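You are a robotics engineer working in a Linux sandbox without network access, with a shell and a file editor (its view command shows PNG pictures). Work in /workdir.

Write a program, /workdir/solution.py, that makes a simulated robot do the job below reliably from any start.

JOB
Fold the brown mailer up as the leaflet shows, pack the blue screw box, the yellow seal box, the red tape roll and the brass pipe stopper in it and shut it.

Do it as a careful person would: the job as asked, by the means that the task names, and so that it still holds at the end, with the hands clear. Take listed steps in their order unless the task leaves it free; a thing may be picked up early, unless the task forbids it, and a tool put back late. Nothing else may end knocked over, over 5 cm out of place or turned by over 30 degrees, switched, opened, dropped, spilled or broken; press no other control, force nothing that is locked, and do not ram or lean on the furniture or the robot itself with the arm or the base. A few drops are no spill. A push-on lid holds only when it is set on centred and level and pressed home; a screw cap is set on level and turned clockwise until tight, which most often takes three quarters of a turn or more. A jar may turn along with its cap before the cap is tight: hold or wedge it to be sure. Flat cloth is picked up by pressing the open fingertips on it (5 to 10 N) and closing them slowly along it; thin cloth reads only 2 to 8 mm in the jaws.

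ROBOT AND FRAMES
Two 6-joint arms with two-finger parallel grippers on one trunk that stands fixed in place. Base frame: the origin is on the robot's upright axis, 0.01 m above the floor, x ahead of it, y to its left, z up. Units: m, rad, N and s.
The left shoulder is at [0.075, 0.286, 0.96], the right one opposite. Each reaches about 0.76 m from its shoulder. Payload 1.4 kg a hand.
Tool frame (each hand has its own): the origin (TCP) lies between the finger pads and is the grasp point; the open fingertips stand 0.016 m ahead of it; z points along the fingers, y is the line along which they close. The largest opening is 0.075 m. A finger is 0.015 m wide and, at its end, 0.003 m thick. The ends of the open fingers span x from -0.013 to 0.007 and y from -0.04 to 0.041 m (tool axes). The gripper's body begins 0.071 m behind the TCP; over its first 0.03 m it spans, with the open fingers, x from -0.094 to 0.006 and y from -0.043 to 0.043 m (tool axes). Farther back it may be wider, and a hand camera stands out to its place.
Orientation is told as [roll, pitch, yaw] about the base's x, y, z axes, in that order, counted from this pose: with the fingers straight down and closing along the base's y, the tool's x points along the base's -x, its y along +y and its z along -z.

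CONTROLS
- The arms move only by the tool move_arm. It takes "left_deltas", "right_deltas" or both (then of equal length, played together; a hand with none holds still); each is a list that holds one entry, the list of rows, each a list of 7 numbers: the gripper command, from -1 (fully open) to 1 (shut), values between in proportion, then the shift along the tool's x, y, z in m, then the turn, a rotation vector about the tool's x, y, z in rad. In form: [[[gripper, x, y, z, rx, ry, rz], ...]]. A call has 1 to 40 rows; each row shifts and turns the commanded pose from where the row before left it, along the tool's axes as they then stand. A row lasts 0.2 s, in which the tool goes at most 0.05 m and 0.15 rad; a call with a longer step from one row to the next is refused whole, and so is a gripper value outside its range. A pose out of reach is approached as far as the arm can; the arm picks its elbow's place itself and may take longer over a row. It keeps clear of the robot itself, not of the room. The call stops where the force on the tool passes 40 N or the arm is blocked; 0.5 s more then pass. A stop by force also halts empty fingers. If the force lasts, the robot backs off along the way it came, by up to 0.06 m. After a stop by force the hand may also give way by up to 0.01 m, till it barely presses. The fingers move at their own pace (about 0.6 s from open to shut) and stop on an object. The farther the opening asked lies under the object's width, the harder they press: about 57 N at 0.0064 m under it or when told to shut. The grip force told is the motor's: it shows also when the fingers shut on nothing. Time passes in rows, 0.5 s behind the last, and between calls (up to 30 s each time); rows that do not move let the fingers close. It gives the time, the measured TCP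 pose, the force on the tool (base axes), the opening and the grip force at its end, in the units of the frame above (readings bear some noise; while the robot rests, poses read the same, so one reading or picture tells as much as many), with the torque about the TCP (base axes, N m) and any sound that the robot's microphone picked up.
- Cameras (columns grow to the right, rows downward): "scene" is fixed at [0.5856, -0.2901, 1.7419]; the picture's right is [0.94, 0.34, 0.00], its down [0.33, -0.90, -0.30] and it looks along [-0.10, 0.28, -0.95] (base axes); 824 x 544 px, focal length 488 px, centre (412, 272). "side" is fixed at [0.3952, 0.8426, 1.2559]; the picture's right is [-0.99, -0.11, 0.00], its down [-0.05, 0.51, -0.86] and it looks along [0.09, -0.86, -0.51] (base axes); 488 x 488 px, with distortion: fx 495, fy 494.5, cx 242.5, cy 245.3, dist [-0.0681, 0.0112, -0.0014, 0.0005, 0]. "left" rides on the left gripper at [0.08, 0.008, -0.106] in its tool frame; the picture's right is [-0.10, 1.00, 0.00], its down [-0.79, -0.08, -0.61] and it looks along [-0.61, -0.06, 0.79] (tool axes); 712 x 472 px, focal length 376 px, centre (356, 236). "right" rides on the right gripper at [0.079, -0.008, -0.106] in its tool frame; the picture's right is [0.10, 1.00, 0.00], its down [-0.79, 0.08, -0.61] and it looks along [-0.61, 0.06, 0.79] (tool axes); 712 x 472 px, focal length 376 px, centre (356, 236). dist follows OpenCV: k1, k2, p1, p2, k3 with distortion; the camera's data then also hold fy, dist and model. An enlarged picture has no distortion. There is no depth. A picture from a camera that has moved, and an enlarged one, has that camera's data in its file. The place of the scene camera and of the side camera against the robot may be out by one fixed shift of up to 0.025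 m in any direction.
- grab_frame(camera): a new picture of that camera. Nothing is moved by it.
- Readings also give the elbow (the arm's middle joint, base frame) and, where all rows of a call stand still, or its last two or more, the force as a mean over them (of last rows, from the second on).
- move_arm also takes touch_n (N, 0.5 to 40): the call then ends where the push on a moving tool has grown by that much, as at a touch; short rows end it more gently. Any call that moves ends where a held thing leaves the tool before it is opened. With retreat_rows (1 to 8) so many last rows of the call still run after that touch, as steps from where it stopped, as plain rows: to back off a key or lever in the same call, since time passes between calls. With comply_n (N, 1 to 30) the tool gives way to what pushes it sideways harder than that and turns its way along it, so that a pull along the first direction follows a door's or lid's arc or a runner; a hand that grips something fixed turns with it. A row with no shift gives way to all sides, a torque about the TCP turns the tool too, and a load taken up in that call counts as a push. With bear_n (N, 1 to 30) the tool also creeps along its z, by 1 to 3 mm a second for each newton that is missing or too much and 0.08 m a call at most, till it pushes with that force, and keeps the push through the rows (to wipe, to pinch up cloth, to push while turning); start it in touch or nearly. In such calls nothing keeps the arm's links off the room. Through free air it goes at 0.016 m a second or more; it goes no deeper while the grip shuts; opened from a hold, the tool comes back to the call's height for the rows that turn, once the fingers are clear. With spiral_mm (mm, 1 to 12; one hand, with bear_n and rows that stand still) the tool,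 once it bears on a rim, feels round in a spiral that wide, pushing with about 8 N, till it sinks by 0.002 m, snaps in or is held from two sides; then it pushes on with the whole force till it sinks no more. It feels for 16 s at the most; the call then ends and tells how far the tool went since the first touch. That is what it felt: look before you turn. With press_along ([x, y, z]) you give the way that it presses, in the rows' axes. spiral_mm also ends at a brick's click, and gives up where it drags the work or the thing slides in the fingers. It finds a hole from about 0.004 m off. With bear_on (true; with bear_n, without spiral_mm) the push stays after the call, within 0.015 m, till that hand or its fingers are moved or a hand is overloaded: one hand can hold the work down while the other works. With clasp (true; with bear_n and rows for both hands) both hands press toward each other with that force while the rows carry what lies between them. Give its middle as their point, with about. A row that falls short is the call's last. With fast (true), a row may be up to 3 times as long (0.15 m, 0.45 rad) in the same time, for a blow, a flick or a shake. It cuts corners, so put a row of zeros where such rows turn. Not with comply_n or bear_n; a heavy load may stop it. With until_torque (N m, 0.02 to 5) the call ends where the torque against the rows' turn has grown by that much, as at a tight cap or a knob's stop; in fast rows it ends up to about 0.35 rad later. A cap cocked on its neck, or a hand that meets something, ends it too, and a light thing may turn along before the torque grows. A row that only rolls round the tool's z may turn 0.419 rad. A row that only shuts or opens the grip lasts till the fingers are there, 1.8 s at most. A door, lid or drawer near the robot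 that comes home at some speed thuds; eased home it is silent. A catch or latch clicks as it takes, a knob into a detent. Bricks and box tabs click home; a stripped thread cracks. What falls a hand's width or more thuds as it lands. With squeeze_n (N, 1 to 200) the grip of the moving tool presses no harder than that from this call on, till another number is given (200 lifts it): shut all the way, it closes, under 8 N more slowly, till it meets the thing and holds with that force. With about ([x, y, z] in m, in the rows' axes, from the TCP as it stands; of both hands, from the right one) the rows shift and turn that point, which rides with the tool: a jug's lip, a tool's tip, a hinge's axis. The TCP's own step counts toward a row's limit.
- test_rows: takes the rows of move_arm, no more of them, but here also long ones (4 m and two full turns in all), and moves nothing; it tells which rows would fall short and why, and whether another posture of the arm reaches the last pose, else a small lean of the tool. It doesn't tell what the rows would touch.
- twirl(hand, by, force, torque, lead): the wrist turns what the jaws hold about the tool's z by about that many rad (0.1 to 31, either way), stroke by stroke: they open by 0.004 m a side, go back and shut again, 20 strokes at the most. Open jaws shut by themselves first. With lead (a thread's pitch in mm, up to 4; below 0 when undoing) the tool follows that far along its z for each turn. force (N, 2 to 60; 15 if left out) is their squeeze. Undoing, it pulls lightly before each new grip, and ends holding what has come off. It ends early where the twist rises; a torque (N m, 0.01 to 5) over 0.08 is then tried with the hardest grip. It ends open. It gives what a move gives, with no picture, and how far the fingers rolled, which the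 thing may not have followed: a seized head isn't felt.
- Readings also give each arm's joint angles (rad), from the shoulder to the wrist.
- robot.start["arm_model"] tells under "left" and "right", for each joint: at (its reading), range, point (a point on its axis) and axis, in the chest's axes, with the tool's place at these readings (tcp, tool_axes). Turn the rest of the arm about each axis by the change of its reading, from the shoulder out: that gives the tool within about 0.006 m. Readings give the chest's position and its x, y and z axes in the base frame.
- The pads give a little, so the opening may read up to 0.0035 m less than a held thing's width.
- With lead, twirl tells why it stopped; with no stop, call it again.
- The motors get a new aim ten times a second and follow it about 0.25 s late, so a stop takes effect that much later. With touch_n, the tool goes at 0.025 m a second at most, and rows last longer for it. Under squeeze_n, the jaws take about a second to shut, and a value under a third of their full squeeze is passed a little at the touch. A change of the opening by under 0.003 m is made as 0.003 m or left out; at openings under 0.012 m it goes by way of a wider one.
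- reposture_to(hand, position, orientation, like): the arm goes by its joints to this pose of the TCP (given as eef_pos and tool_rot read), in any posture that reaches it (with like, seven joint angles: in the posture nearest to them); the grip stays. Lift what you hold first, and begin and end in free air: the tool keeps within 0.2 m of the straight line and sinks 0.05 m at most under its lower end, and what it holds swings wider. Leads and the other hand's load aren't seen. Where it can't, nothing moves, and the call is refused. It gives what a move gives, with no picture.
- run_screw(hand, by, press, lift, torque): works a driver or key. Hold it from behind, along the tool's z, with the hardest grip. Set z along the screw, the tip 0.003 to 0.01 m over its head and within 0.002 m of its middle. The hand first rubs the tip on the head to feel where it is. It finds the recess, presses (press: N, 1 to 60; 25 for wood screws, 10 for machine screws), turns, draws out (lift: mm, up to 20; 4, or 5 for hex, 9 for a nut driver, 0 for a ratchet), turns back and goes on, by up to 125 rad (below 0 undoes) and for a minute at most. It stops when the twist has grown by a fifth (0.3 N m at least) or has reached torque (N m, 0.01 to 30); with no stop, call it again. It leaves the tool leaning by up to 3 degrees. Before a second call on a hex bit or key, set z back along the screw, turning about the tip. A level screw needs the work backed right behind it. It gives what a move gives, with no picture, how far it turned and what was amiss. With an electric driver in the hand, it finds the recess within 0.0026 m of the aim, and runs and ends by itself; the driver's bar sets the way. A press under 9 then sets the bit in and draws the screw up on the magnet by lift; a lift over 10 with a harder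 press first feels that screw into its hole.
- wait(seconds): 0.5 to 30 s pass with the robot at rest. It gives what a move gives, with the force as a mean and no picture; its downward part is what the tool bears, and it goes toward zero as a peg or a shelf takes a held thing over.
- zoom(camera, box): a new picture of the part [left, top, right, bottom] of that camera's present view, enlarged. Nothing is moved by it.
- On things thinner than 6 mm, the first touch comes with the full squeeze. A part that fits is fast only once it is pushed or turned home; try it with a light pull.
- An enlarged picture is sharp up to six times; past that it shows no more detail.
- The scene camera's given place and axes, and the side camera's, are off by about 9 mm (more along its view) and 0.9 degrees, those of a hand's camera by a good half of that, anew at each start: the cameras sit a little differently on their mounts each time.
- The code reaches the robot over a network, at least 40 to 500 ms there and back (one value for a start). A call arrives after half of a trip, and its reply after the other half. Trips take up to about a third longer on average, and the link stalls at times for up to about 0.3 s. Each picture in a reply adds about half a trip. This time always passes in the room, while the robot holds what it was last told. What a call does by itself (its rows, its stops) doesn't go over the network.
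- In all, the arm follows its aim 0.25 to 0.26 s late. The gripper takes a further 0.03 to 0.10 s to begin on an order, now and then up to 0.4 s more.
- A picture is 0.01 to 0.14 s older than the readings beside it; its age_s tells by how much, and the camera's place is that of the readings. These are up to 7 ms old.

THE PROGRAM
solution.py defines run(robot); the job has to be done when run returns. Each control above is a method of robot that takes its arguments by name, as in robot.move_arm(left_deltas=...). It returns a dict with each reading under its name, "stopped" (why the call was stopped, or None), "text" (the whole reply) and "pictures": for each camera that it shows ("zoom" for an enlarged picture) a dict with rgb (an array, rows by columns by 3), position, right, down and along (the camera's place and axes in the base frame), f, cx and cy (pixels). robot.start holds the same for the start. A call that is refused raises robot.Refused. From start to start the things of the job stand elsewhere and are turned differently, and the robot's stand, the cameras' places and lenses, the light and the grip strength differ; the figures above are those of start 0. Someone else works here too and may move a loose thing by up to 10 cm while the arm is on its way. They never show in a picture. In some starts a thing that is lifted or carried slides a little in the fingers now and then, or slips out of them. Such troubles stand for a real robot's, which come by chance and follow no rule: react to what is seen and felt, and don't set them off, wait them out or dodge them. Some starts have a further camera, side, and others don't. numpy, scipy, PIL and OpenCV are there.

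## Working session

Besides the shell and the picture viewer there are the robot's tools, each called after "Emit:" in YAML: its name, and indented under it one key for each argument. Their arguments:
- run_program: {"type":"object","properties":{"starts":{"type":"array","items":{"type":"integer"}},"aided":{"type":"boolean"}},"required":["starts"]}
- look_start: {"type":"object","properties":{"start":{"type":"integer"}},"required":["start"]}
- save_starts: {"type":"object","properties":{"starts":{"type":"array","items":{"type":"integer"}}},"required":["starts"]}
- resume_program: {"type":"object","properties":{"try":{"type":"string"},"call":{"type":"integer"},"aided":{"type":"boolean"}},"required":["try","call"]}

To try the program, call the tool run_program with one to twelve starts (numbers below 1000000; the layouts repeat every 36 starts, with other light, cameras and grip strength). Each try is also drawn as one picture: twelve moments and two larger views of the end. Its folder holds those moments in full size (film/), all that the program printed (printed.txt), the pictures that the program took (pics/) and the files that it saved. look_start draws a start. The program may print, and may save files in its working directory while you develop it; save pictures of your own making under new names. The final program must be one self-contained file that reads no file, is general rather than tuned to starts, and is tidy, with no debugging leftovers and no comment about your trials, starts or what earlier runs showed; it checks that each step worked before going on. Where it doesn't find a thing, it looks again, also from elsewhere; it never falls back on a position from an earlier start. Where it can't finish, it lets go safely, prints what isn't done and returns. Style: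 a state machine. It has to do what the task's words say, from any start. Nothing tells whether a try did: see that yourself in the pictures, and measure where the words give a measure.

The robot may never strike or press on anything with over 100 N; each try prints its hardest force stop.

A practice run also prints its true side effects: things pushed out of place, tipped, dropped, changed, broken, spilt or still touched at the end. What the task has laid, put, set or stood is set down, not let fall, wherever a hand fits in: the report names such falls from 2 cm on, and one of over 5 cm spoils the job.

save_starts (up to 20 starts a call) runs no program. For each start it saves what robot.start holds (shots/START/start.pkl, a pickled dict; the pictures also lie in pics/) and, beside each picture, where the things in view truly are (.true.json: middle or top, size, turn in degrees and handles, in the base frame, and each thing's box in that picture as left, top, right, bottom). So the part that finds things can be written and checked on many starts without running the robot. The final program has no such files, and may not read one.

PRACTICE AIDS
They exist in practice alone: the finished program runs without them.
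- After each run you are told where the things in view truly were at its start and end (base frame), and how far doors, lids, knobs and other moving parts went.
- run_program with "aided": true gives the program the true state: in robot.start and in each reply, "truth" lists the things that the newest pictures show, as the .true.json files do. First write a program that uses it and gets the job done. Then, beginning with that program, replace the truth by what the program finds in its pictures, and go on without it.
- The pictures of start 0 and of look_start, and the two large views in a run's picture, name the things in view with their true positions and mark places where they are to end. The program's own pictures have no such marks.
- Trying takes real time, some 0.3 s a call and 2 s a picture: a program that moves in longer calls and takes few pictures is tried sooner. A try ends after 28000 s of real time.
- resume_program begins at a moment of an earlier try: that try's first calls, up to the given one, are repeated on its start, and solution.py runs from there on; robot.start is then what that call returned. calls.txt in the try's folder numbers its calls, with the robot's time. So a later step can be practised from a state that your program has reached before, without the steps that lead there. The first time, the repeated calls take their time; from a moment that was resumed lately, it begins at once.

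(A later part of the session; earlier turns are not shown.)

```bash
cd /workdir && cat src/80_packing.py src/90_job.py
```

```text
# ---------------------------------------------------------------- packing

STOWAGE = np.array([(-60, -46), (60, 51)])      # the part of the base that the wings and the tuck leave free
FAR = 565       # up to here from its shoulder, a hand takes a thing however it is turned
GENTLY = 15
ASKEW = 28      # a thing that is let go at less than this angle settles on its foot
# x, y and heading of the box about which each hand reaches into it best
PACKING = {'right': (375, 90, -96), 'left': (375, 220, -45)}


@dataclass
class Errand:
    """How a thing gets into the box: the jaws that take it, where it will lie, and the steps that set it there."""
    ease: float
    askew: float = 0
    jaws: Jaws = None
    packed: Lying = None
    steps: list = ()


def grip_height(thing):
    return max(0, thing.size[2] / 2 - 10)


class Packer(Folder):
    """Takes the goods from the tray into the box."""

    def extent(self, jaws, thing):
        """The size of a thing between these jaws, across them and upward."""
        return thing.size if thing.rounding else abs((inv(jaws.frame) @ thing.frame)[:3, :3]) @ thing.size

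    def taking(self, jaws, thing):
        """The steps that come down over a thing and straddle it."""
        width = min(OPEN, self.extent(jaws, thing)[0] + 17)
        steps = [jaws(0, width, 0, 0, grip_height(thing) + up, y=3) for up in (45, 0)]
        return [steps[0].back(50, width), *steps]

    def stowed(self, size, rounding):
        """Where a thing lies as far in a back corner of the box as it and the fingers beside it have room."""
        thing = Lying(shift(z=FACE), size, rounding)
        fingers = list(product((-size[0] / 2 - 6, size[0] / 2 + 6), (-10, 0, 10), [0]))
        points = np.r_[thing.outline()[::3], thing.outline()[::9] / 2, fingers]
        spots = np.array(list(product(*np.linspace(STOWAGE[0] + size[:2] / 2, STOWAGE[1] - size[:2] / 2, 21).T, [0])))
        gaps = np.min([packed.beside(spots[:, None] + points).min(1) for packed in self.packed.values()], 0, initial=8)
        return thing.moved(shift(*spots[np.argmax(100 * gaps + abs(spots[:, 0]) + 1.1 * spots[:, 1])]))

    def setting(self, side, packed, lean):
        """The steps that set a thing down which was taken at this lean, and how far it is then from level."""
        x, y, _ = packed.frame[:3, 3]
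        jaws, size = Jaws(self, side, packed.frame, -1, np.interp(y, (-24, 33), (18, 45))), packed.size     # under the lid
        tilt = np.sign(x) * np.interp(abs(x) + size[0] / 2, (48, 66), (0, 11))      # away from the side wall
        low = grip_height(packed) + dot(size[:2], abs(sin(np.array([tilt, jaws.pitch - lean])))) / 2 - 1
        return ([jaws(tilt, size[0] + 10, 0, 0, z, y=back) for z, back in ((105, -20), (80, 0), (low + 12, 0), (low, 0))],
                abs(jaws.pitch - lean))

    def errand(self, name, sides=SIDES):
        """The most comfortable way to take a thing and to set it into the box, and of those the most nearly level one."""
        thing, self.handled, errands = self.things[name], name, [Errand(-1)]
        stowed = cache(lambda *size: self.stowed(np.array(size), thing.rounding))
        for side in sides:
            outward = heading(axes(X, thing.frame[:3, 3] - self.arms[side].shoulder, Z)) - heading(thing.frame)
            yaws = outward + np.arange(0, 360, 30) if thing.rounding else range(0, 360, 90)
            for jaws in self.options([inv(self.place) @ thing.frame @ turn(2, yaw * DEG) for yaw in yaws],
                                     lambda jaws: self.taking(jaws, thing), [side], (14, 22, 30, 38), [-1], first=ENDS)[:6]:
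                if jaws.ease >= 0:
                    packed = stowed(*self.extent(jaws, thing).round())
                    steps, askew = self.setting(side, packed, jaws.pitch)
                    errands.append(Errand(min(jaws.ease, self.ease(side, steps), (ASKEW - askew) / 50),
                                          askew, jaws, packed, steps))
        self.handled = None
        return max(errands, key=lambda errand: min(errand.ease, 2 * EASY) - errand.askew / 1000)

    def with_tray_at(self, place):
        """The loose things as they lie once the tray has been drawn to this place."""
        tray = self.things[TRAY]
        return {name: thing.moved(place @ inv(tray.frame)) if tray.beside(thing.frame[:3, 3]) < 0 else thing
                for name, thing in self.things.items()}

    def tray_hand(self, goal):
        """The best hand, and its steps, to draw the tray to the goal by its rim."""
        tray, things = self.things[TRAY], self.things
        frames = [tray.frame @ turn(2, k * np.pi / 2) @ shift(tray.size[k % 2] / 2 - 1.5, part * tray.size[1 - k % 2])
                  for k, part in product(range(4), (-.35, 0, .35))]
        frames = [inv(self.place) @ frame for frame in frames
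                  if all(thing.beside(frame[:3, 3]) > 20 for thing in things.values() if thing is not tray)]
        self.things = {}
        jaws, path = self.towing(frames, tray.frame, goal, (90, 8, 24), False)
        self.things = things
        return jaws, path

    def draw_tray(self, goal):
        jaws, path = self.tray_hand(goal)
        self.p('tray', fm(self.things[TRAY].frame[:2,3],0), '->', fm(goal[:2,3],0), jaws.side, jaws.pitch, fm(jaws.ease,2))
        if jaws.ease < 0:
            raise Setback('no hand can draw the tray')
        self.draw(jaws, path, 25)
        self.things = self.with_tray_at(goal)
        if not self.search(TRAY) or norm(self.things[TRAY].frame[:2, 3] - goal[:2, 3]) > 20:
            raise Setback('the tray did not come along')

    def fetch_tray(self):
        """Draws the tray near enough for a hand to take the goods on it, and moves the box out of the way of that."""
        def gap(place):
            points = apply(place @ inv(tray.frame), tray.outline())
            return min(OVERHANG - 5 - outside(self.table, points).max(),
                       np.inf if self.leaflet is None else outside(self.leaflet, points).min() - 40)

        def near(place):
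            return all(norm((self.with_tray_at(place)[name].frame[:3, 3] - self.arms[side].shoulder)[:2]) < FAR
                       for name in goods)

        def rate():
            low = apply(self.place, self.rims()[self.rims()[:, 2] < 50])
            ease = min(tray.moved(between(tray.frame, goal, part) @ inv(tray.frame)).beside(low).min()
                       for part in np.linspace(0, 1, 5)) / 100 - .1
            self.things, self.packed = self.with_tray_at(goal), dict(packed)
            for name in goods:
                if ease >= 0:
                    errand = self.errand(name, [side])
                    ease, self.packed[name] = min(ease, errand.ease), errand.packed
                    del self.things[name]
            self.things, self.packed = things, packed
            return ease if ease < 0 or near(tray.frame) else min(ease, self.tray_hand(goal)[0].ease)
        things, packed, tray = self.things, self.packed, self.things[TRAY]
        goods = [name for name in GOODS if name in things and tray.beside(things[name].frame[:3, 3]) < 0]
        for side, self.station in PACKING.items():
            for goal in free_places(tray.frame, tray.frame, gap, 3, fits=near):
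                if rate() > TIGHT or self.bring(rate, TIGHT / 2, False):
                    if not near(tray.frame):
                        self.draw_tray(goal)
                    return
        raise Setback('there is no place for the tray within reach')

    def lay(self, jaws, path):
        """Carries what the hand holds down these steps, lets go of it and comes back."""
        held = jaws.arm.width
        self.travel(jaws.side, replace(path[0], width=0), GENTLY)
        jaws.expect(held, 6)
        jaws.move([replace(step, width=0) for step in path[1:]], pace=10, squeeze=GENTLY)
        jaws.expect(held, 6)
        jaws.arm.load = 0
        jaws.move(path[-1:] * 3 + path[::-1])

    def pack(self, name):
        """Takes a thing, after a last look at it by the hand's camera, and sets it down in the box."""
        errand = self.within_reach(lambda: self.errand(name))
        jaws, side, arm, before = errand.jaws, errand.jaws.side, errand.jaws.arm, self.things[name]
        self.park(other(side))
        if not self.hover(side, before.frame[:3, 3], 100):
            self.travel(side, replace(self.taking(jaws, before)[0], width=OPEN))
        thing = find_thing(self.view(side), KINDS[name], self.floor(name)) or self.search(name) and self.things[name]
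        if not thing or norm(thing.frame[:3, 3] - before.frame[:3, 3]) > 20:
            raise Setback(f'the {name} is not where it was')
        turned = 0 if thing.rounding else (heading(thing.frame) - heading(jaws.frame) + 45) % 90 - 45
        jaws.local = inv(self.place) @ level(*thing.frame[:3, 3], heading(jaws.frame) + turned)
        size, path = self.extent(jaws, thing), self.taking(jaws, thing)
        self.travel(side, path[1])
        jaws.move([replace(path[2], force=-3 * Z)] * 2)
        jaws.move([replace(path[2], width=0)], squeeze=GENTLY)
        self.p('grip', name, side, jaws.pitch, fm(size[:2],0), fm(arm.width), fm(jaws.tip()), fm(jaws.force()[2],0), 'd', fm(thing.frame[:3, 3] - before.frame[:3, 3],0))
        jaws.expect(size[0], 9)
        arm.load = norm(size[:2]) / 2
        try:
            jaws.move([replace(step, width=0) for step in path[::-1]], squeeze=GENTLY)
            self.lay(jaws, errand.steps)
        except Setback:
            if arm.load and arm.width > 10:
                self.lay(jaws, path)
            else:
                self.things[name] = thing.moved(shift(*(arm.pose() - thing.frame)[:2, 3]))
            raise
        self.see(f'set {to_vector(errand.packed.frame)[[0,1,5]]} {errand.askew:.0f}', cam=side)
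        self.packed[name] = errand.packed
        del self.things[name]

    def settle(self, name):
        """Packs a thing, unless it has slipped into the box and lies well there, or out of sight or reach."""
        seen, thing = self.search(name), self.things.get(name)
        if thing and self.inside(thing.frame[:3, 3]):
            packed = thing.moved(inv(self.place))
            if not seen or box_distance(packed.outline()[:, :2], *STOWAGE).max() < 5 or self.errand(name).ease < TIGHT:
                self.packed[name] = packed
                del self.things[name]
                return
        if not seen:
            raise Setback(f'the {name} is not to be seen')
        self.pack(name)

# ---------------------------------------------------------------- the job

# x, y and heading of the mailer about which the arms reach each part of the work best
FLAT_WORK, WALL_WORK, WING_WORK, LID_WORK = (385, 110, -50), (425, 100, -84), (370, 50, -80), (360, 50, -98)
RAISED = 16     # from this angle on a finger fits under a flap
AJAR = (30, 60), (50, 60), (70, 60), (80, 30), (55, 90)     # angles of lid and tuck on a box that is not shut
TRIES = 4


def side_folds(side):
    return {f'{side} outer wall': range(0, 93, 3), f'{side} inner wall': range(0, 150, 5)}


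class Job(Packer):
    """The states of the job: each one does what is still missing of its part and gives the next state."""

    home = None     # where the tray stood
    tries = 0       # of the present state that have failed

    def review(self, folds):
        """Finds the mailer, and after a setback these folds too."""
        self.locate(folds if self.tries else None)

    def find_blank(self):
        self.survey(3)
        self.map_table()
        return self.centre_blank

    def centre_blank(self):
        self.station = FLAT_WORK
        self.locate()
        self.bring()
        return self.calibrate_arms

    def calibrate_arms(self):
        self.survey(len(GAUGING))
        for side in SIDES:
            self.feel_tips(side)
        self.search(TRAY)
        return self.lift_edges

    def stand(self, name, least, *bent_to):
        """Raises a flap of the flat blank until it stays at the least angle or more."""
        for _ in range(5):
            if self.angles.get(name, 0) >= least:
                return
            self.review({name: range(0, 112, 4)})
            if self.angles.get(name, 0) < RAISED:
                self.lift(name)
            elif self.angles[name] < least:
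                self.bend(name, *bent_to)
        raise Setback(f'the {name} does not stay up')

    def lift_edges(self):
        for name in ('left inner wall', 'right inner wall', 'left back ear', 'right back ear', 'front wall'):
            self.stand(name, RAISED)
        return self.stand_flaps

    def stand_flaps(self):
        """Close to the trunk, a standing right ear is in the way of the hand that bends the front wall."""
        self.stand('left back ear', 85, 128, 158)
        if self.place[0, 3] > 355:
            self.stand('right back ear', 85, 128, 158)
        self.stand('front wall', 83, 149, 149)
        self.angles.update({f'{side} front ear': -14 for side in SIDES})      # the table has bent them back
        self.stand('right back ear', 85, 128, 158)
        return self.crease_back_wall

    def crease_back_wall(self):
        self.locate()
        self.crease_back()
        self.locate({'back wall': range(0, 60, 2)})
        if self.angles['back wall'] < 30:
            raise Setback('the back wall does not stay up')
        return self.turn_front_ears

    def turn_front_ears(self):
        self.station = WALL_WORK
        self.review({f'{side} front ear': range(-20, 104, 4) for side in SIDES})
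        self.bring()
        for side in SIDES:
            name = f'{side} front ear'
            if self.angles[name] < 85 or self.angles['front wall'] < 82:
                self.locate()
                self.swing_ear(side)
            if self.angles[name] < 85:
                raise Setback(f'the {name} does not stay in')
        self.locate({'front wall': range(68, 93, 4), 'back wall': range(24, 60, 2)})
        if self.angles['front wall'] < 82:
            raise Setback('the front wall leans out')
        return self.lock_right_wall

    def lock_wall(self, rolling, *raising):
        for jaws in raising:
            self.raise_side(jaws)
        self.roll(rolling)
        self.release(other(rolling.side), 40)
        self.release(rolling.side, 30)

    def lock_right_wall(self):
        self.review({'back wall': range(0, 93, 2), **side_folds('right')})
        self.lock_wall(*self.hold_back())
        return self.lock_left_wall

    def lock_left_wall(self):
        self.review(side_folds('left'))
        self.lock_wall(*self.hold_wall())
        return self.bring_tray

    def bring_tray(self):
        self.locate()
        for name in (TRAY, *GOODS):
            self.search(name)
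        if TRAY in self.things:
            self.home = self.things[TRAY].frame if self.home is None else self.home
            self.fetch_tray()
        return self.pack_goods

    def pack_goods(self):
        for name in GOODS:
            if name not in self.packed:
                self.locate()
                self.settle(name)
        return self.return_tray

    def return_tray(self):
        if self.home is not None and self.search(TRAY) and norm((self.things[TRAY].frame - self.home)[:2, 3]) > 15:
            frame = self.things[TRAY].frame
            self.draw_tray(level(*self.home[:3, 3], heading(frame) + (heading(self.home) - heading(frame) + 90) % 180 - 90))
        return self.fold_right_wing

    def fold_right_wing(self):
        self.station = WING_WORK
        self.review({'right wing': range(0, 112, 4)})
        self.free_wing(self.fold_wing('right', False))
        self.release('left', 40)
        return self.fold_tuck

    def fold_tuck(self):
        self.locate()
        self.crease_tuck()
        return self.shut_box

    def shut_box(self):
        self.station = LID_WORK
        self.review({'lid': range(0, 60, 4), 'left wing': range(0, 112, 4)})
        clamp = self.fold_wing('left', True)
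        self.release('right', 40)
        self.shut_lid(clamp)
        return self.seat_lid

    def seat_lid(self):
        self.locate()
        home = self.press_lid()
        self.park(*SIDES)
        view, shares = self.overhead(apply(self.place, (0, 0, 60)), 200), []
        for self.angles['lid'], self.angles['tuck'] in (*AJAR, (90, 90)):
            shares.append(self.match(view).share)
        if not home or shares[-1] < max(shares) - .05:
            raise Setback('the lid does not stay shut')

    def let_go(self):
        """Frees both hands and parks them, as far as that goes."""
        for side, arm in self.arms.items():
            arm.load = 0
            if abs(arm.joints(arm.read) - PARKED).max() > .15:
                with suppress(Setback, self.robot.Refused):
                    self.release(side, min(OPEN, max(40, arm.width + 10)))
        for side in SIDES * 2:
            with suppress(Setback, self.robot.Refused):
                self.park(side)

    def work(self, state):
        """Runs the states; one that meets with a setback is begun again."""
        while state:
            try:
                self.p('==', self.n, state.__name__)
                state, self.tries = state(), 0
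            except (Setback, self.robot.Refused) as setback:
                print(f'Setback in {state.__name__}: {setback}')
                self.p('!!', self.n, setback); self.failed()
                self.let_go()
                self.tries += 1
                if self.tries == TRIES:
                    print('Not done:', state.__name__.replace('_', ' '), 'and all that follows it.')
                    return
        print('The mailer is folded, packed and shut.')


def run(robot):
    job = Job(robot)
    job.work(job.find_blank)
```

```bash
cd /workdir && cat src/20_arm.py src/50_cell.py; cat /tmp/plan.txt | head; ps aux | grep plan36 | head
```

```text
# ---------------------------------------------------------------- arms

SIDES = ('left', 'right')
OPEN = 75
TIP = np.array([0, 0, 17.2])
PALM = np.array([7, 0, -66.])
SERVO = np.array([250, 300, 200, 12.8, 12.8, 10.2])         # N m / rad
STRAIN = .31        # rad; a joint that gives way much farther counts as blocked
STIFFNESS = 3.5     # N / mm of a hand that presses straight down
FLEX = np.array([.04, .04, .04, .35, .45, .4]) * DEG        # behind the motors, per N m
PLAY = np.array([.1, .1, .15, .2, .2, .2]) * DEG
MASSES = [(1, 1.47, (0, 0, 130)), (2, .98, (120, 0, 55)), (3, .47, (60, 0, 50)),
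          (4, .4, (35, 0, 0)), (5, .75, (5, 0, 75))]
TRUNK = [((-200, -432, 790), (166, 432, 882)), ((-140, -40, 0), (5, 40, 2000))]
FINGER = np.array([(1, 1, 12, 3), (3, 3, -4, 4), (-17, 3, -4, 4), (0, 6, -22, 6), (-33, 6, -22, 6),
                   (-2, 8, -40, 8), (-25, 8, -40, 8), (-49, 8, -40, 8), (-5, 11, -58, 11),
                   (-45, 11, -58, 11), (-85, 11, -62, 11), (-3, 13, -76, 12), (-45, 13, -76, 12),
                   (-87, 13, -76, 12)], float)
ENDS, BLADES = 3, 17      # so many of an arm's balls, the first ones, cover its load and fingertips, and its blades
CAMERA = 53             # the number of the ball that covers its camera


@dataclass
class Step:
    """Where the tool shall truly be, and the force that it shall exert with its point `at`."""
    pose: np.ndarray
    width: float
    force: np.ndarray = field(default_factory=lambda: np.zeros(3))
    at: np.ndarray = field(default_factory=lambda: TIP)
    angles: dict = field(default_factory=dict)      # the folds that have changed by this step
    place: np.ndarray = None                        # where the mailer has been drawn to by then

    def moved(self, by):
        return replace(self, pose=by @ self.pose)

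    def back(self, distance, width):
        return replace(self, pose=self.pose @ shift(z=-distance), width=width, force=np.zeros(3))

    def folding(self, angles):
        return replace(self, angles=angles)


def rod(a, b, radius, count):
    return np.c_[np.linspace(a, b, count), np.full(count, radius)]


WRIST = np.r_[rod((-44, 0, -105), (-44, 0, -170), 30, 4), rod((0, 0, -125), (60, 0, -125), 8, 4), [(89, 0, -118, 24)]]
LIMBS = [(3, rod((74, 0, 45), (74, 0, 85), 32, 3)), (3, rod((0, 0, 0), (40, 0, 50), 38, 3)),
         (2, rod((10, 0, 60), (215, 0, 60), 35, 7)), (1, rod((0, 0, 90), (0, 0, 264), 42, 5))]


def hand_balls(width, load=0):
    half = np.r_[FINGER + [0, width / 2, 0, 0], [(x, y, -76, 12) for x in (-3, -30, -60, -87) for y in (10, 32)]]
    return np.r_[[(0, 0, 6, load)], np.stack([half, half * [1, -1, 1, 1]], 1).reshape(-1, 4), WRIST]


def carried(frames, point):
    return (frames[..., :3, :3] @ np.asarray(point, float)[..., None])[..., 0] + frames[..., :3, 3]


class Arm:
    """Kinematics, give and calibration of one arm; all of it works on stacks of poses too."""

    def __init__(self, side, start):
        self.side = side
        self.sign = 1 if side == 'left' else -1
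        self.shoulder = np.array([60, 300 * self.sign, 960.])
        self.low, self.high = np.delete(start['arm_model'][side]['range'], 2, 0).T
        self.offset, self.flex, self.tip = np.zeros(6), FLEX, TIP
        self.note(start)
        self.mount = inv(self.read) @ camera_pose(start['pictures'][side])
        self.drawn_mount = self.mount.copy()
        self.order, self.opening, self.squeeze = self.read, self.width, 200
        self.load = 0       # radius of the thing that the hand carries

    def note(self, reply):
        def reading(name):
            return np.array(reply[f'{self.side}_{name}'])
        self.read = shift(*reading('eef_pos') * 1000)
        self.read[:3, :3] = Rotation.from_euler('xyz', reading('tool_rot')).as_matrix() * [-1, 1, -1]
        self.force, self.torque = reading('ft_force'), reading('wrist_torque')
        self.width = float(reading('width')) * 1000

    def links(self, q):
        s, q = self.sign, np.moveaxis(q, -1, 0)
        out = [turn(2, -s * q[0], self.shoulder)]
        for step in (turn(1, q[1], (20, 0, 0)), turn(1, q[2] - np.pi / 2, (0, 0, 264)),
                     turn(1, q[3], (245, 0, 60)), turn(2, s * (q[4] - np.pi / 2), (74, 0, 0)),
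                     turn(1, np.pi / 2) @ turn(2, -s * q[5]), shift(44, 0, 166.3)):
            out.append(out[-1] @ step)
        return out

    def tool(self, q):
        return self.links(q)[-1]

    def joints(self, pose):
        s, x, z = self.sign, pose[..., :3, 0], pose[..., :3, 2]
        wrist = pose[..., :3, 3] - 44 * x - 166.3 * z - self.shoulder
        outward = unit(wrist * [1, 1, 0])
        across = cross(Z, outward)
        lean = np.clip(dot(z, across), -1, 1)
        link = unit(z - lean[..., None] * across)
        under = cross(across, link)
        far, high = dot(wrist - 74 * link, outward) - 20, (wrist - 74 * link)[..., 2]
        upper, fore = 264, np.hypot(245, 60)
        bend = np.arccos(np.clip((far ** 2 + high ** 2 - upper ** 2 - fore ** 2) / (2 * upper * fore), -1, 1))
        second = np.arctan2(far, high) - np.arctan2(fore * np.sin(bend), upper + fore * np.cos(bend))
        third = bend + np.arctan2(60, 245)
        return np.stack([-s * np.arctan2(outward[..., 1], outward[..., 0]), second, third,
                         np.arctan2(-link[..., 2], dot(link, outward)) - second - third + np.pi / 2,
                         np.pi / 2 + s * np.arcsin(lean),
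                         -s * np.arctan2(dot(cross(under, x), z), dot(under, x))], -1)

    def leeway(self, q):
        """How far, in rad, the joints are from their stops and the elbow from being stretched."""
        return np.minimum(np.minimum(q - self.low, self.high - q).min(-1), q[..., 2] - .5)

    def torques(self, links, point, force, torque=(0, 0, 0)):
        s = self.sign
        lines = [(2, -s), (1, 1), (1, 1), (1, 1), (2, s), (2, -s)]
        return np.stack([k * dot(link[..., :3, i], cross(point - link[..., :3, 3], force) / 1000 + torque)
                         for link, (i, k) in zip(links, lines)], -1)

    def sag(self, q, load=0.):
        """What the joints truly stand at beyond their readings."""
        links = self.links(q)
        for k, mass, centre in MASSES:
            load = load + self.torques(links, carried(links[k], centre), -9.81 * mass * Z) * (np.arange(6) <= k)
        return self.offset + self.flex * load + PLAY * np.tanh(load / .2)

    def pose(self, loaded=True):
        """The tool's true pose by the last readings."""
        q = self.joints(self.read)
        load = self.torques(self.links(q), self.read[:3, 3], self.force, self.torque)
        return self.tool(q + self.sag(q, load * loaded))

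    def aim(self, steps):
        """For each step the true joint angles, and those that have to be ordered for it."""
        poses = np.array([step.pose for step in steps])
        q = self.joints(poses)
        load = self.torques(self.links(q), carried(poses, [step.at for step in steps]),
                            -np.array([step.force for step in steps]))
        load /= np.maximum(1, abs(load / SERVO).max(-1, keepdims=True) / STRAIN)
        return q, q - self.sag(q, load) - load / SERVO

    def balls(self, q, width):
        """Centres and radii of balls that cover the arm, from the fingertips up."""
        parts, links = [(6, hand_balls(width, self.load)), *LIMBS], self.links(q)
        return (np.concatenate([carried(links[k][..., None, :, :], part[:, :3]) for k, part in parts], -2),
                np.concatenate([part[:, 3] for _, part in parts]))
# ---------------------------------------------------------------- moving and looking

PARKED = np.array([-65, -38, 130, 78, 90, 80]) * DEG       # folded up over the trunk
LEAFLET = 290       # height of the leaflet, which leans back on its stand


def other(side):
    return SIDES[side == 'left']


class Cell:
    """The robot at the table, and what it knows about the mailer."""

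    def __init__(self, robot):
        self.robot = robot
        self.arms = {side: Arm(side, robot.start) for side in SIDES}
        self.place = level(380, 0, 750, 0)      # the middle of the arms' reach: where the search begins
        self.height = self.place[2, 3]
        self.angles = {}
        self.things, self.packed = {}, {}       # the loose things by name: on the table, and in the mailer's frame
        self.handled = None                     # the one that a hand is meant to touch
        self.leaflet = self.table = None        # fences round the leaflet and round what is known to be table
        self.lean = np.zeros(3)                 # of the leaflet
        self.scene_error = np.eye(4)
        self.tints = dict.fromkeys(robot.start['pictures'], 0)
        self.shots = []
        self.heard = ''

    def call(self, name, **arguments):
        reply = getattr(self.robot, name)(**arguments)
        for side, arm in self.arms.items():
            if side + '_eef_pos' in reply:
                arm.note(reply)
        return reply

    def send(self, orders, pace, spin, squeeze):
        """Plays lists of (pose, opening), one for each hand, with at most pace and spin to a row."""
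        marks = {side: [(self.arms[side].order, None)] for side in orders}
        for k in range(max(map(len, orders.values()))):
            goals = {side: path[min(k, len(path) - 1)] for side, path in orders.items()}
            ways = [to_vector(inv(marks[side][-1][0]) @ goals[side][0]) for side in orders]
            count = int(max(max(norm(way[:3]) / pace, norm(way[3:]) / spin) for way in ways) - 1e-6) + 1
            for side, (pose, opening) in goals.items():
                marks[side] += [(between(marks[side][-1][0], pose, (i + 1) / count), opening) for i in range(count)]
        rows = {side + '_deltas': [[[float(np.clip(1 - 2 * opening / OPEN, -1, 1)),
                                     *(to_vector(inv(last) @ pose) * np.repeat([.001, DEG], 3)).tolist()]
                                    for (last, _), (pose, opening) in zip(path, path[1:41])]]
                for side, path in marks.items()}
        reply = self.call('move_arm', **rows, squeeze_n=squeeze)
        self.heard += str(reply.get('heard', ''))
        trouble = reply['stopped'] or 'out of reach' in reply['text'] and 'a pose was out of reach'
        eased = (not any(arm.load for arm in self.arms.values())        # card that gives way feels like a loss
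                 and re.search(r'row (\d+).*left the tool', trouble or ''))
        done = int(eased[1]) if eased else 40
        rest = {side: path[done + 1:] or path[-1:] for side, path in marks.items()}
        for side, arm in self.arms.items():
            if side in marks:
                arm.order, arm.opening = marks[side][:done + 1][-1]
                arm.squeeze = squeeze
            if reply['stopped'] or trouble and side in marks:
                rest.setdefault(side, [(arm.order, arm.opening)])
                arm.order = arm.read
        if trouble and not eased:
            raise Setback(trouble)
        if eased or max(map(len, marks.values())) > done + 1:
            self.send(rest, pace, spin, squeeze)

    def move(self, paths, pace=12, spin=6, squeeze=200):
        """Takes each hand named in paths through its steps."""
        orders = {}
        for side, steps in paths.items():
            arm = self.arms[side]
            true, q = arm.aim(steps)
            if arm.leeway(q).min() < -.12 or self.room(side, (true, q), steps[0].width, None) < -10:
                raise Setback(f'the {side} arm cannot make this move')
            poses = arm.tool(np.clip(q, arm.low + .005, arm.high - .005))
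            orders[side] = [(pose, step.width) for pose, step in zip(poses, steps)]
        self.send(orders, pace, spin, squeeze)

    def sweep(self, side, steps=None):
        """Centres and radii of balls that cover an arm along these steps, or as it stands: truly, and as it reads."""
        arm = self.arms[side]
        q = np.array(arm.aim(steps)) if steps else arm.joints(np.array([[arm.pose()] * 2, [arm.read, arm.order]]))
        centres, radii = arm.balls(q, max(step.width for step in steps) if steps else arm.width)
        return centres.reshape(2, -1, 3), np.tile(radii, q.shape[1])

    def room(self, side, q, width, beside):
        """The least distance of the arm, at its true and its read angles, from the trunk, itself and the balls beside it."""
        centres, radii = self.arms[side].balls(np.array(q), width)
        nearest = np.min([box_distance(centres, *box) for box in TRUNK], 0)
        if beside:
            apart = [(cdist(own.reshape(-1, 3), others) - beside[1]).min(1) for own, others in zip(centres, beside[0])]
            nearest = np.minimum(nearest, np.reshape(apart, nearest.shape) - 4)
        upper_arm = norm(centres[0, ..., -5:, :] - centres[0][..., [CAMERA], :]).min() - radii[-1] - radii[CAMERA]
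        return min((nearest - radii).min(), upper_arm)

    def clutter(self, points):
        """How far the points are from the loose things and from the leaflet."""
        far = [thing.distance(points) for name, thing in self.things.items() if name != self.handled]
        if self.leaflet is not None:
            high = points[..., 2:] - self.height
            far.append(np.maximum(outside(self.leaflet, points - high * self.lean) - 12, high[..., 0] - LEAFLET))
        return np.min(far, 0, initial=1000)

    def clearance(self, side, q, step, first=0):
        """The least distance of the arm's balls from other things and, from the first on, from table and mailer."""
        centres, radii = self.arms[side].balls(q, step.width)
        frames = (self.place if step.place is None else step.place) @ panel_frames({**self.angles, **step.angles})
        nearest = np.minimum(card_distance(frames, centres), centres[..., 2] - self.place[2, 3])
        return min((nearest - radii)[..., first:].min(), (self.clutter(centres) - radii).min())

    def ease(self, side, steps, beside=None, first=BLADES):
        """How comfortably a hand can make these steps, its first balls touching the work; below 0 it cannot."""
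        arm, width = self.arms[side], max(step.width for step in steps)
        leeway = arm.leeway(arm.joints(np.array([step.pose for step in steps])) - arm.offset).min()
        if leeway < -.05:
            return leeway - 1
        true, ordered = arm.aim(steps)
        ease = min(leeway, arm.leeway(ordered).min(), self.room(side, (true, ordered), width, beside) / 150)
        return ease if ease < 0 else min(ease, *(self.clearance(side, *part, first) / 20 for part in zip(true, steps)))

    def find_way(self, side, step, margin):
        """The shortest way, as joint angles, on which a hand gets to a step with this margin all round, or None."""
        arm, beside = self.arms[side], self.sweep(other(side))
        ends = np.array([arm.joints(arm.order), arm.aim([step])[1][0]])
        hand = Step(step.pose, max(arm.width, step.width))

        def free(q):
            true = q + arm.offset
            return np.array([self.room(side, (true, q), hand.width, beside), self.clearance(side, true, hand),
                             arm.leeway(q).min() * 500, 500 - abs(arm.tool(q)[..., 1, 3]).max()])

        def raised(q, height, lean):
            pose = arm.tool(q)
            inward = unit((arm.shoulder - pose[:3, 3]) * [1, 1, 0]) * lean
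            return np.clip(arm.joints(shift(*(inward + Z) * height) @ pose), arm.low + .05, arm.high - .05)

        def leg(a, b):
            return np.linspace(marks[a], marks[b], int(abs(marks[b] - marks[a]).max() / .07) + 2)[1:]
        need, chance = np.minimum(margin, np.minimum(*map(free, ends)) - [2, 2, 2, 30]), np.random.default_rng(margin)
        marks = [raised(*how) for how in product([*ends, ends.mean(0)], (50, 110, 180), (.2, 1))]
        marks += [q + chance.normal(0, spread, 6) for q, spread in product(marks, (.15, .3, .45, .6))]
        marks = np.array([*ends, *(q for q in marks if all(free(q) >= need))])
        apart = cdist(marks, marks, w=(4, 4, 3, 1, 1, .3))
        queue, reached = [(apart[0, k] + apart[k, 1], apart[0, k], [0, k]) for k in range(1, len(marks))], {0}
        heapify(queue)
        while queue:
            _, far, route = heappop(queue)
            if route[-1] not in reached and all(free(leg(*route[-2:])) >= need):
                if route[-1] == 1:
                    return np.concatenate(list(map(leg, route, route[1:])))
                reached.add(route[-1])
                for k, more in enumerate(apart[route[-1]]):
                    heappush(queue, (far + more + apart[k, 1], far + more, route + [k]))
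        return None

    def travel(self, side, step, squeeze=200):
        """Takes a hand through free air to a step."""
        arm = self.arms[side]
        for margin in (15, 5):
            if (path := self.find_way(side, step, margin)) is not None:
                self.send({side: [(pose, step.width) for pose in arm.tool(path)]}, 48, 8.4, squeeze)
                if norm(to_vector(inv(arm.order) @ arm.read) / np.repeat([8, 3], 3)) > 1 + arm.load:
                    arm.order = arm.read
                return
        raise Setback(f'the {side} arm finds no free way')

    def park(self, *sides):
        for arm in map(self.arms.get, sides):
            if abs(arm.joints(arm.read) - PARKED).max() > .15:
                self.travel(arm.side, Step(arm.tool(PARKED + arm.offset), OPEN))

    def dwell(self, seconds=7):
        """Holds still while a bent crease takes its set."""
        if trouble := self.call('wait', seconds=seconds)['stopped']:
            for arm in self.arms.values():
                arm.order = arm.read
            raise Setback(trouble)

    def view(self, camera, box=None):
        """A new picture, with the parts that the robot hides marked."""
        reply = (self.call('grab_frame', camera=camera) if box is None else
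                 self.call('zoom', camera=camera, box=[int(edge) for edge in box]))
        picture = reply['pictures'][camera if box is None else 'zoom']
        if camera in SIDES:
            arm = self.arms[camera]
            view = View(picture, arm.pose(False) @ arm.mount, self.tints[camera])
            view.hide_hand(arm.pose(False), arm.width)
        else:
            error = self.scene_error if camera == 'scene' else np.eye(4)
            view = View(picture, error @ camera_pose(picture), self.tints[camera])
        self.tints[camera] = view.tints
        view.hide_box(TRUNK[0])
        for side, arm in self.arms.items():
            if side != camera:
                view.hide_balls(*arm.balls(arm.joints(arm.pose(False)), arm.width))
        return view

    def overhead(self, point, radius):
        """An enlarged picture from the scene camera of what lies within radius of a point."""
        picture = self.robot.start['pictures']['scene']
        size = np.array(picture['rgb'].shape[1::-1])
        x, y, depth = apply(inv(self.scene_error @ camera_pose(picture)), point)
        half = size / size[1] * min(radius * picture['f'] / depth, size[1] / 2 - 1)
        middle = np.clip([picture['cx'], picture['cy']] + picture['f'] * np.array([x, y]) / depth, half, size - half)
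        return self.view('scene', [*middle - half, *middle + half])

    def match(self, view, free=None, doubt=(10, 10, 1, .15, .15, 4)):
        """The best fit of the mailer to a view; free names panels and the angles that they may have."""
        flat, fits = level(*self.place[:2, 3], self.height, heading(self.place)), []
        for reach, turns in ((0, [0]), (45, range(-12, 13, 2)), (150, range(-40, 41, 2))):
            place, angles = find_mailer(view, flat, self.angles, reach, turns) if reach else flat, dict(self.angles)
            if free:
                place = fit_mailer(view, place, angles, doubt, (), (14, 8, 4)).place
                for name, choices in free.items():
                    angles[name] = find_angle(view, place, angles, name, choices)
            fits.append(fit_mailer(view, place, angles, doubt, list(free or ()), (14, 8, 4, 3, 3)[bool(free):]))
            if fits[-1].share > .75:
                break
        return max(fits, key=lambda fit: fit.share * fit.matched.sum() ** .5)

    def hover(self, side, point, lowest):
        """Takes a hand to where its camera looks down on a point; tells whether there is such a place."""
        shoulder = self.arms[side].shoulder
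        away = (point - shoulder) * [1, 1, 0]
        for height, farthest in product((lowest, lowest + 50), (470, 420, 370)):
            x, y, _ = shoulder + unit(away) * np.clip(norm(away) - .8 * height + 35, 250, farthest)
            step = Step(level(x, y, self.height + height, heading(axes(X, away, Z))) @ turn(1, np.pi), OPEN)
            if self.ease(side, [step], first=0) > .05:
                self.travel(side, step)
                return True
        return False

    def views(self, point, radius):
        """Pictures of what lies about a point: by the scene camera, then by each hand from above."""
        self.park(*SIDES)
        yield self.overhead(point, radius)
        for side in SIDES:
            if self.hover(side, point, 200):
                view = self.view(side)
                self.park(side)
                yield view

    def recognise(self, view, free=None):
        """Brings the mailer's place, and the free angles, up to date; tells whether the view shows the mailer."""
        fit = self.match(view, free)
        if fit.share < .5 or fit.matched.sum() < 40:
            return False
        self.place = fit.place
        self.angles.update({name: fit.angles[name] for name in free or () if fit.matched[family(name)].sum() > 5})
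        return True

    def locate(self, free=None):
        """Finds the mailer again, with both hands out of the way."""
        if not any(self.recognise(view, free) for view in self.views(apply(self.place, (0, 50, 30)), 260)):
            raise Setback('the mailer is not to be seen')

    def inside(self, point):
        return box_distance(apply(inv(self.place), point)[:2], (-88, -56), (88, 56)) < 0

    def floor(self, name):
        """What tells how high the surface is on which this thing lies at a point: nan where a packed one lies."""
        def height(point):
            if any(packed.moved(self.place).beside(point) < 0 for packed in self.packed.values()):
                return np.nan
            on_tray = name != TRAY and TRAY in self.things and self.things[TRAY].beside(point) < 0
            return self.height - CARD / 2 + (4 if on_tray else CARD * self.inside(point))
        return height

    def search(self, name):
        """Finds a loose thing: where it was, where any camera shows its colour, or from elsewhere."""
        def views():
            if name in self.things:
                yield self.overhead(last, radius)
            for camera in sorted(set(self.robot.start['pictures']) - set(SIDES)):
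                for _, foot in find_patches(self.view(camera), kind, floor):
                    yield from islice(self.views(foot, radius), 1 if camera == 'scene' else 3)
            yield from self.views(last, 2 * radius)
        kind, floor, radius = KINDS[name], self.floor(name), 100 + KINDS[name].size[1] / 3
        last = self.things[name].frame[:3, 3] if name in self.things else self.place[:3, 3]
        self.park(*SIDES)
        for view in views():
            if found := find_thing(view, kind, floor):
                self.things[name] = found
                return True
        return False

    def gauge(self, side, step):
        """Takes one picture of the flat blank for the calibration of the arms."""
        arm = self.arms[side]
        self.travel(side, step)
        view = self.view(side)
        flat = level(*self.place[:3, 3], heading(self.place))
        fits = [fit_mailer(view, find_mailer(view, shift(z=rise) @ flat, {}, 75, range(-12, 13, 2)), {},
                           (20, 20, 20, 4, 4, 4), (), (30, 20, 14, 8, 4, 3, 3))
                for rise in ((0,) if any(shot[0] == side for shot in self.shots) else (-25, 0, 25))]
        fit = max(fits, key=lambda fit: fit.share)
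        if fit.share > .7 and fit.matched.sum() > 80:
            self.shots.append((side, arm.joints(arm.read), inv(fit.place) @ view.pose,
                               find_camera_place(view, arm.drawn_mount)))
            self.calibrate()

    def calibrate(self):
        """Fits the joints' offsets, the cameras' mounts and the blank's place to the pictures taken."""
        for side, arm in self.arms.items():
            places = [shot[3] for shot in self.shots if shot[0] == side and shot[3] is not None]
            if places:
                arm.drawn_mount[:3, 3] = np.median(places, 0)
        rough, tips = level(*self.place[:3, 3], heading(self.place)), shift(6, 0, 15.5)

        def misses(v):
            self.place, out = rough @ level(*v[30:]), [v[:30] / np.tile(np.repeat([3, .3, .4], [6, 6, 3]), 2)]
            for arm, part in zip(self.arms.values(), v[:30].reshape(2, 15)):
                arm.offset, arm.flex = part[:6] * DEG, FLEX * (1 + part[6:12])
                arm.mount = tips @ from_vector([0, 0, 0, *part[12:]]) @ inv(tips) @ arm.drawn_mount
                shots = [shot for shot in self.shots if shot[0] == arm.side]
                if shots:
                    q = np.array([shot[1] for shot in shots])
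                    seen = self.place @ np.array([shot[2] for shot in shots]) @ inv(arm.mount)
                    out += [to_vector(d) / np.repeat([1, .3], 3) for d in inv(arm.tool(q + arm.sag(q))) @ seen]
            return np.concatenate(out)
        misses(least_squares(misses, np.zeros(34), loss='soft_l1', f_scale=2, max_nfev=12).x)
agent    17435  0.0  0.0   4320  2672 ?        S    13:24   0:00 grep plan36
```

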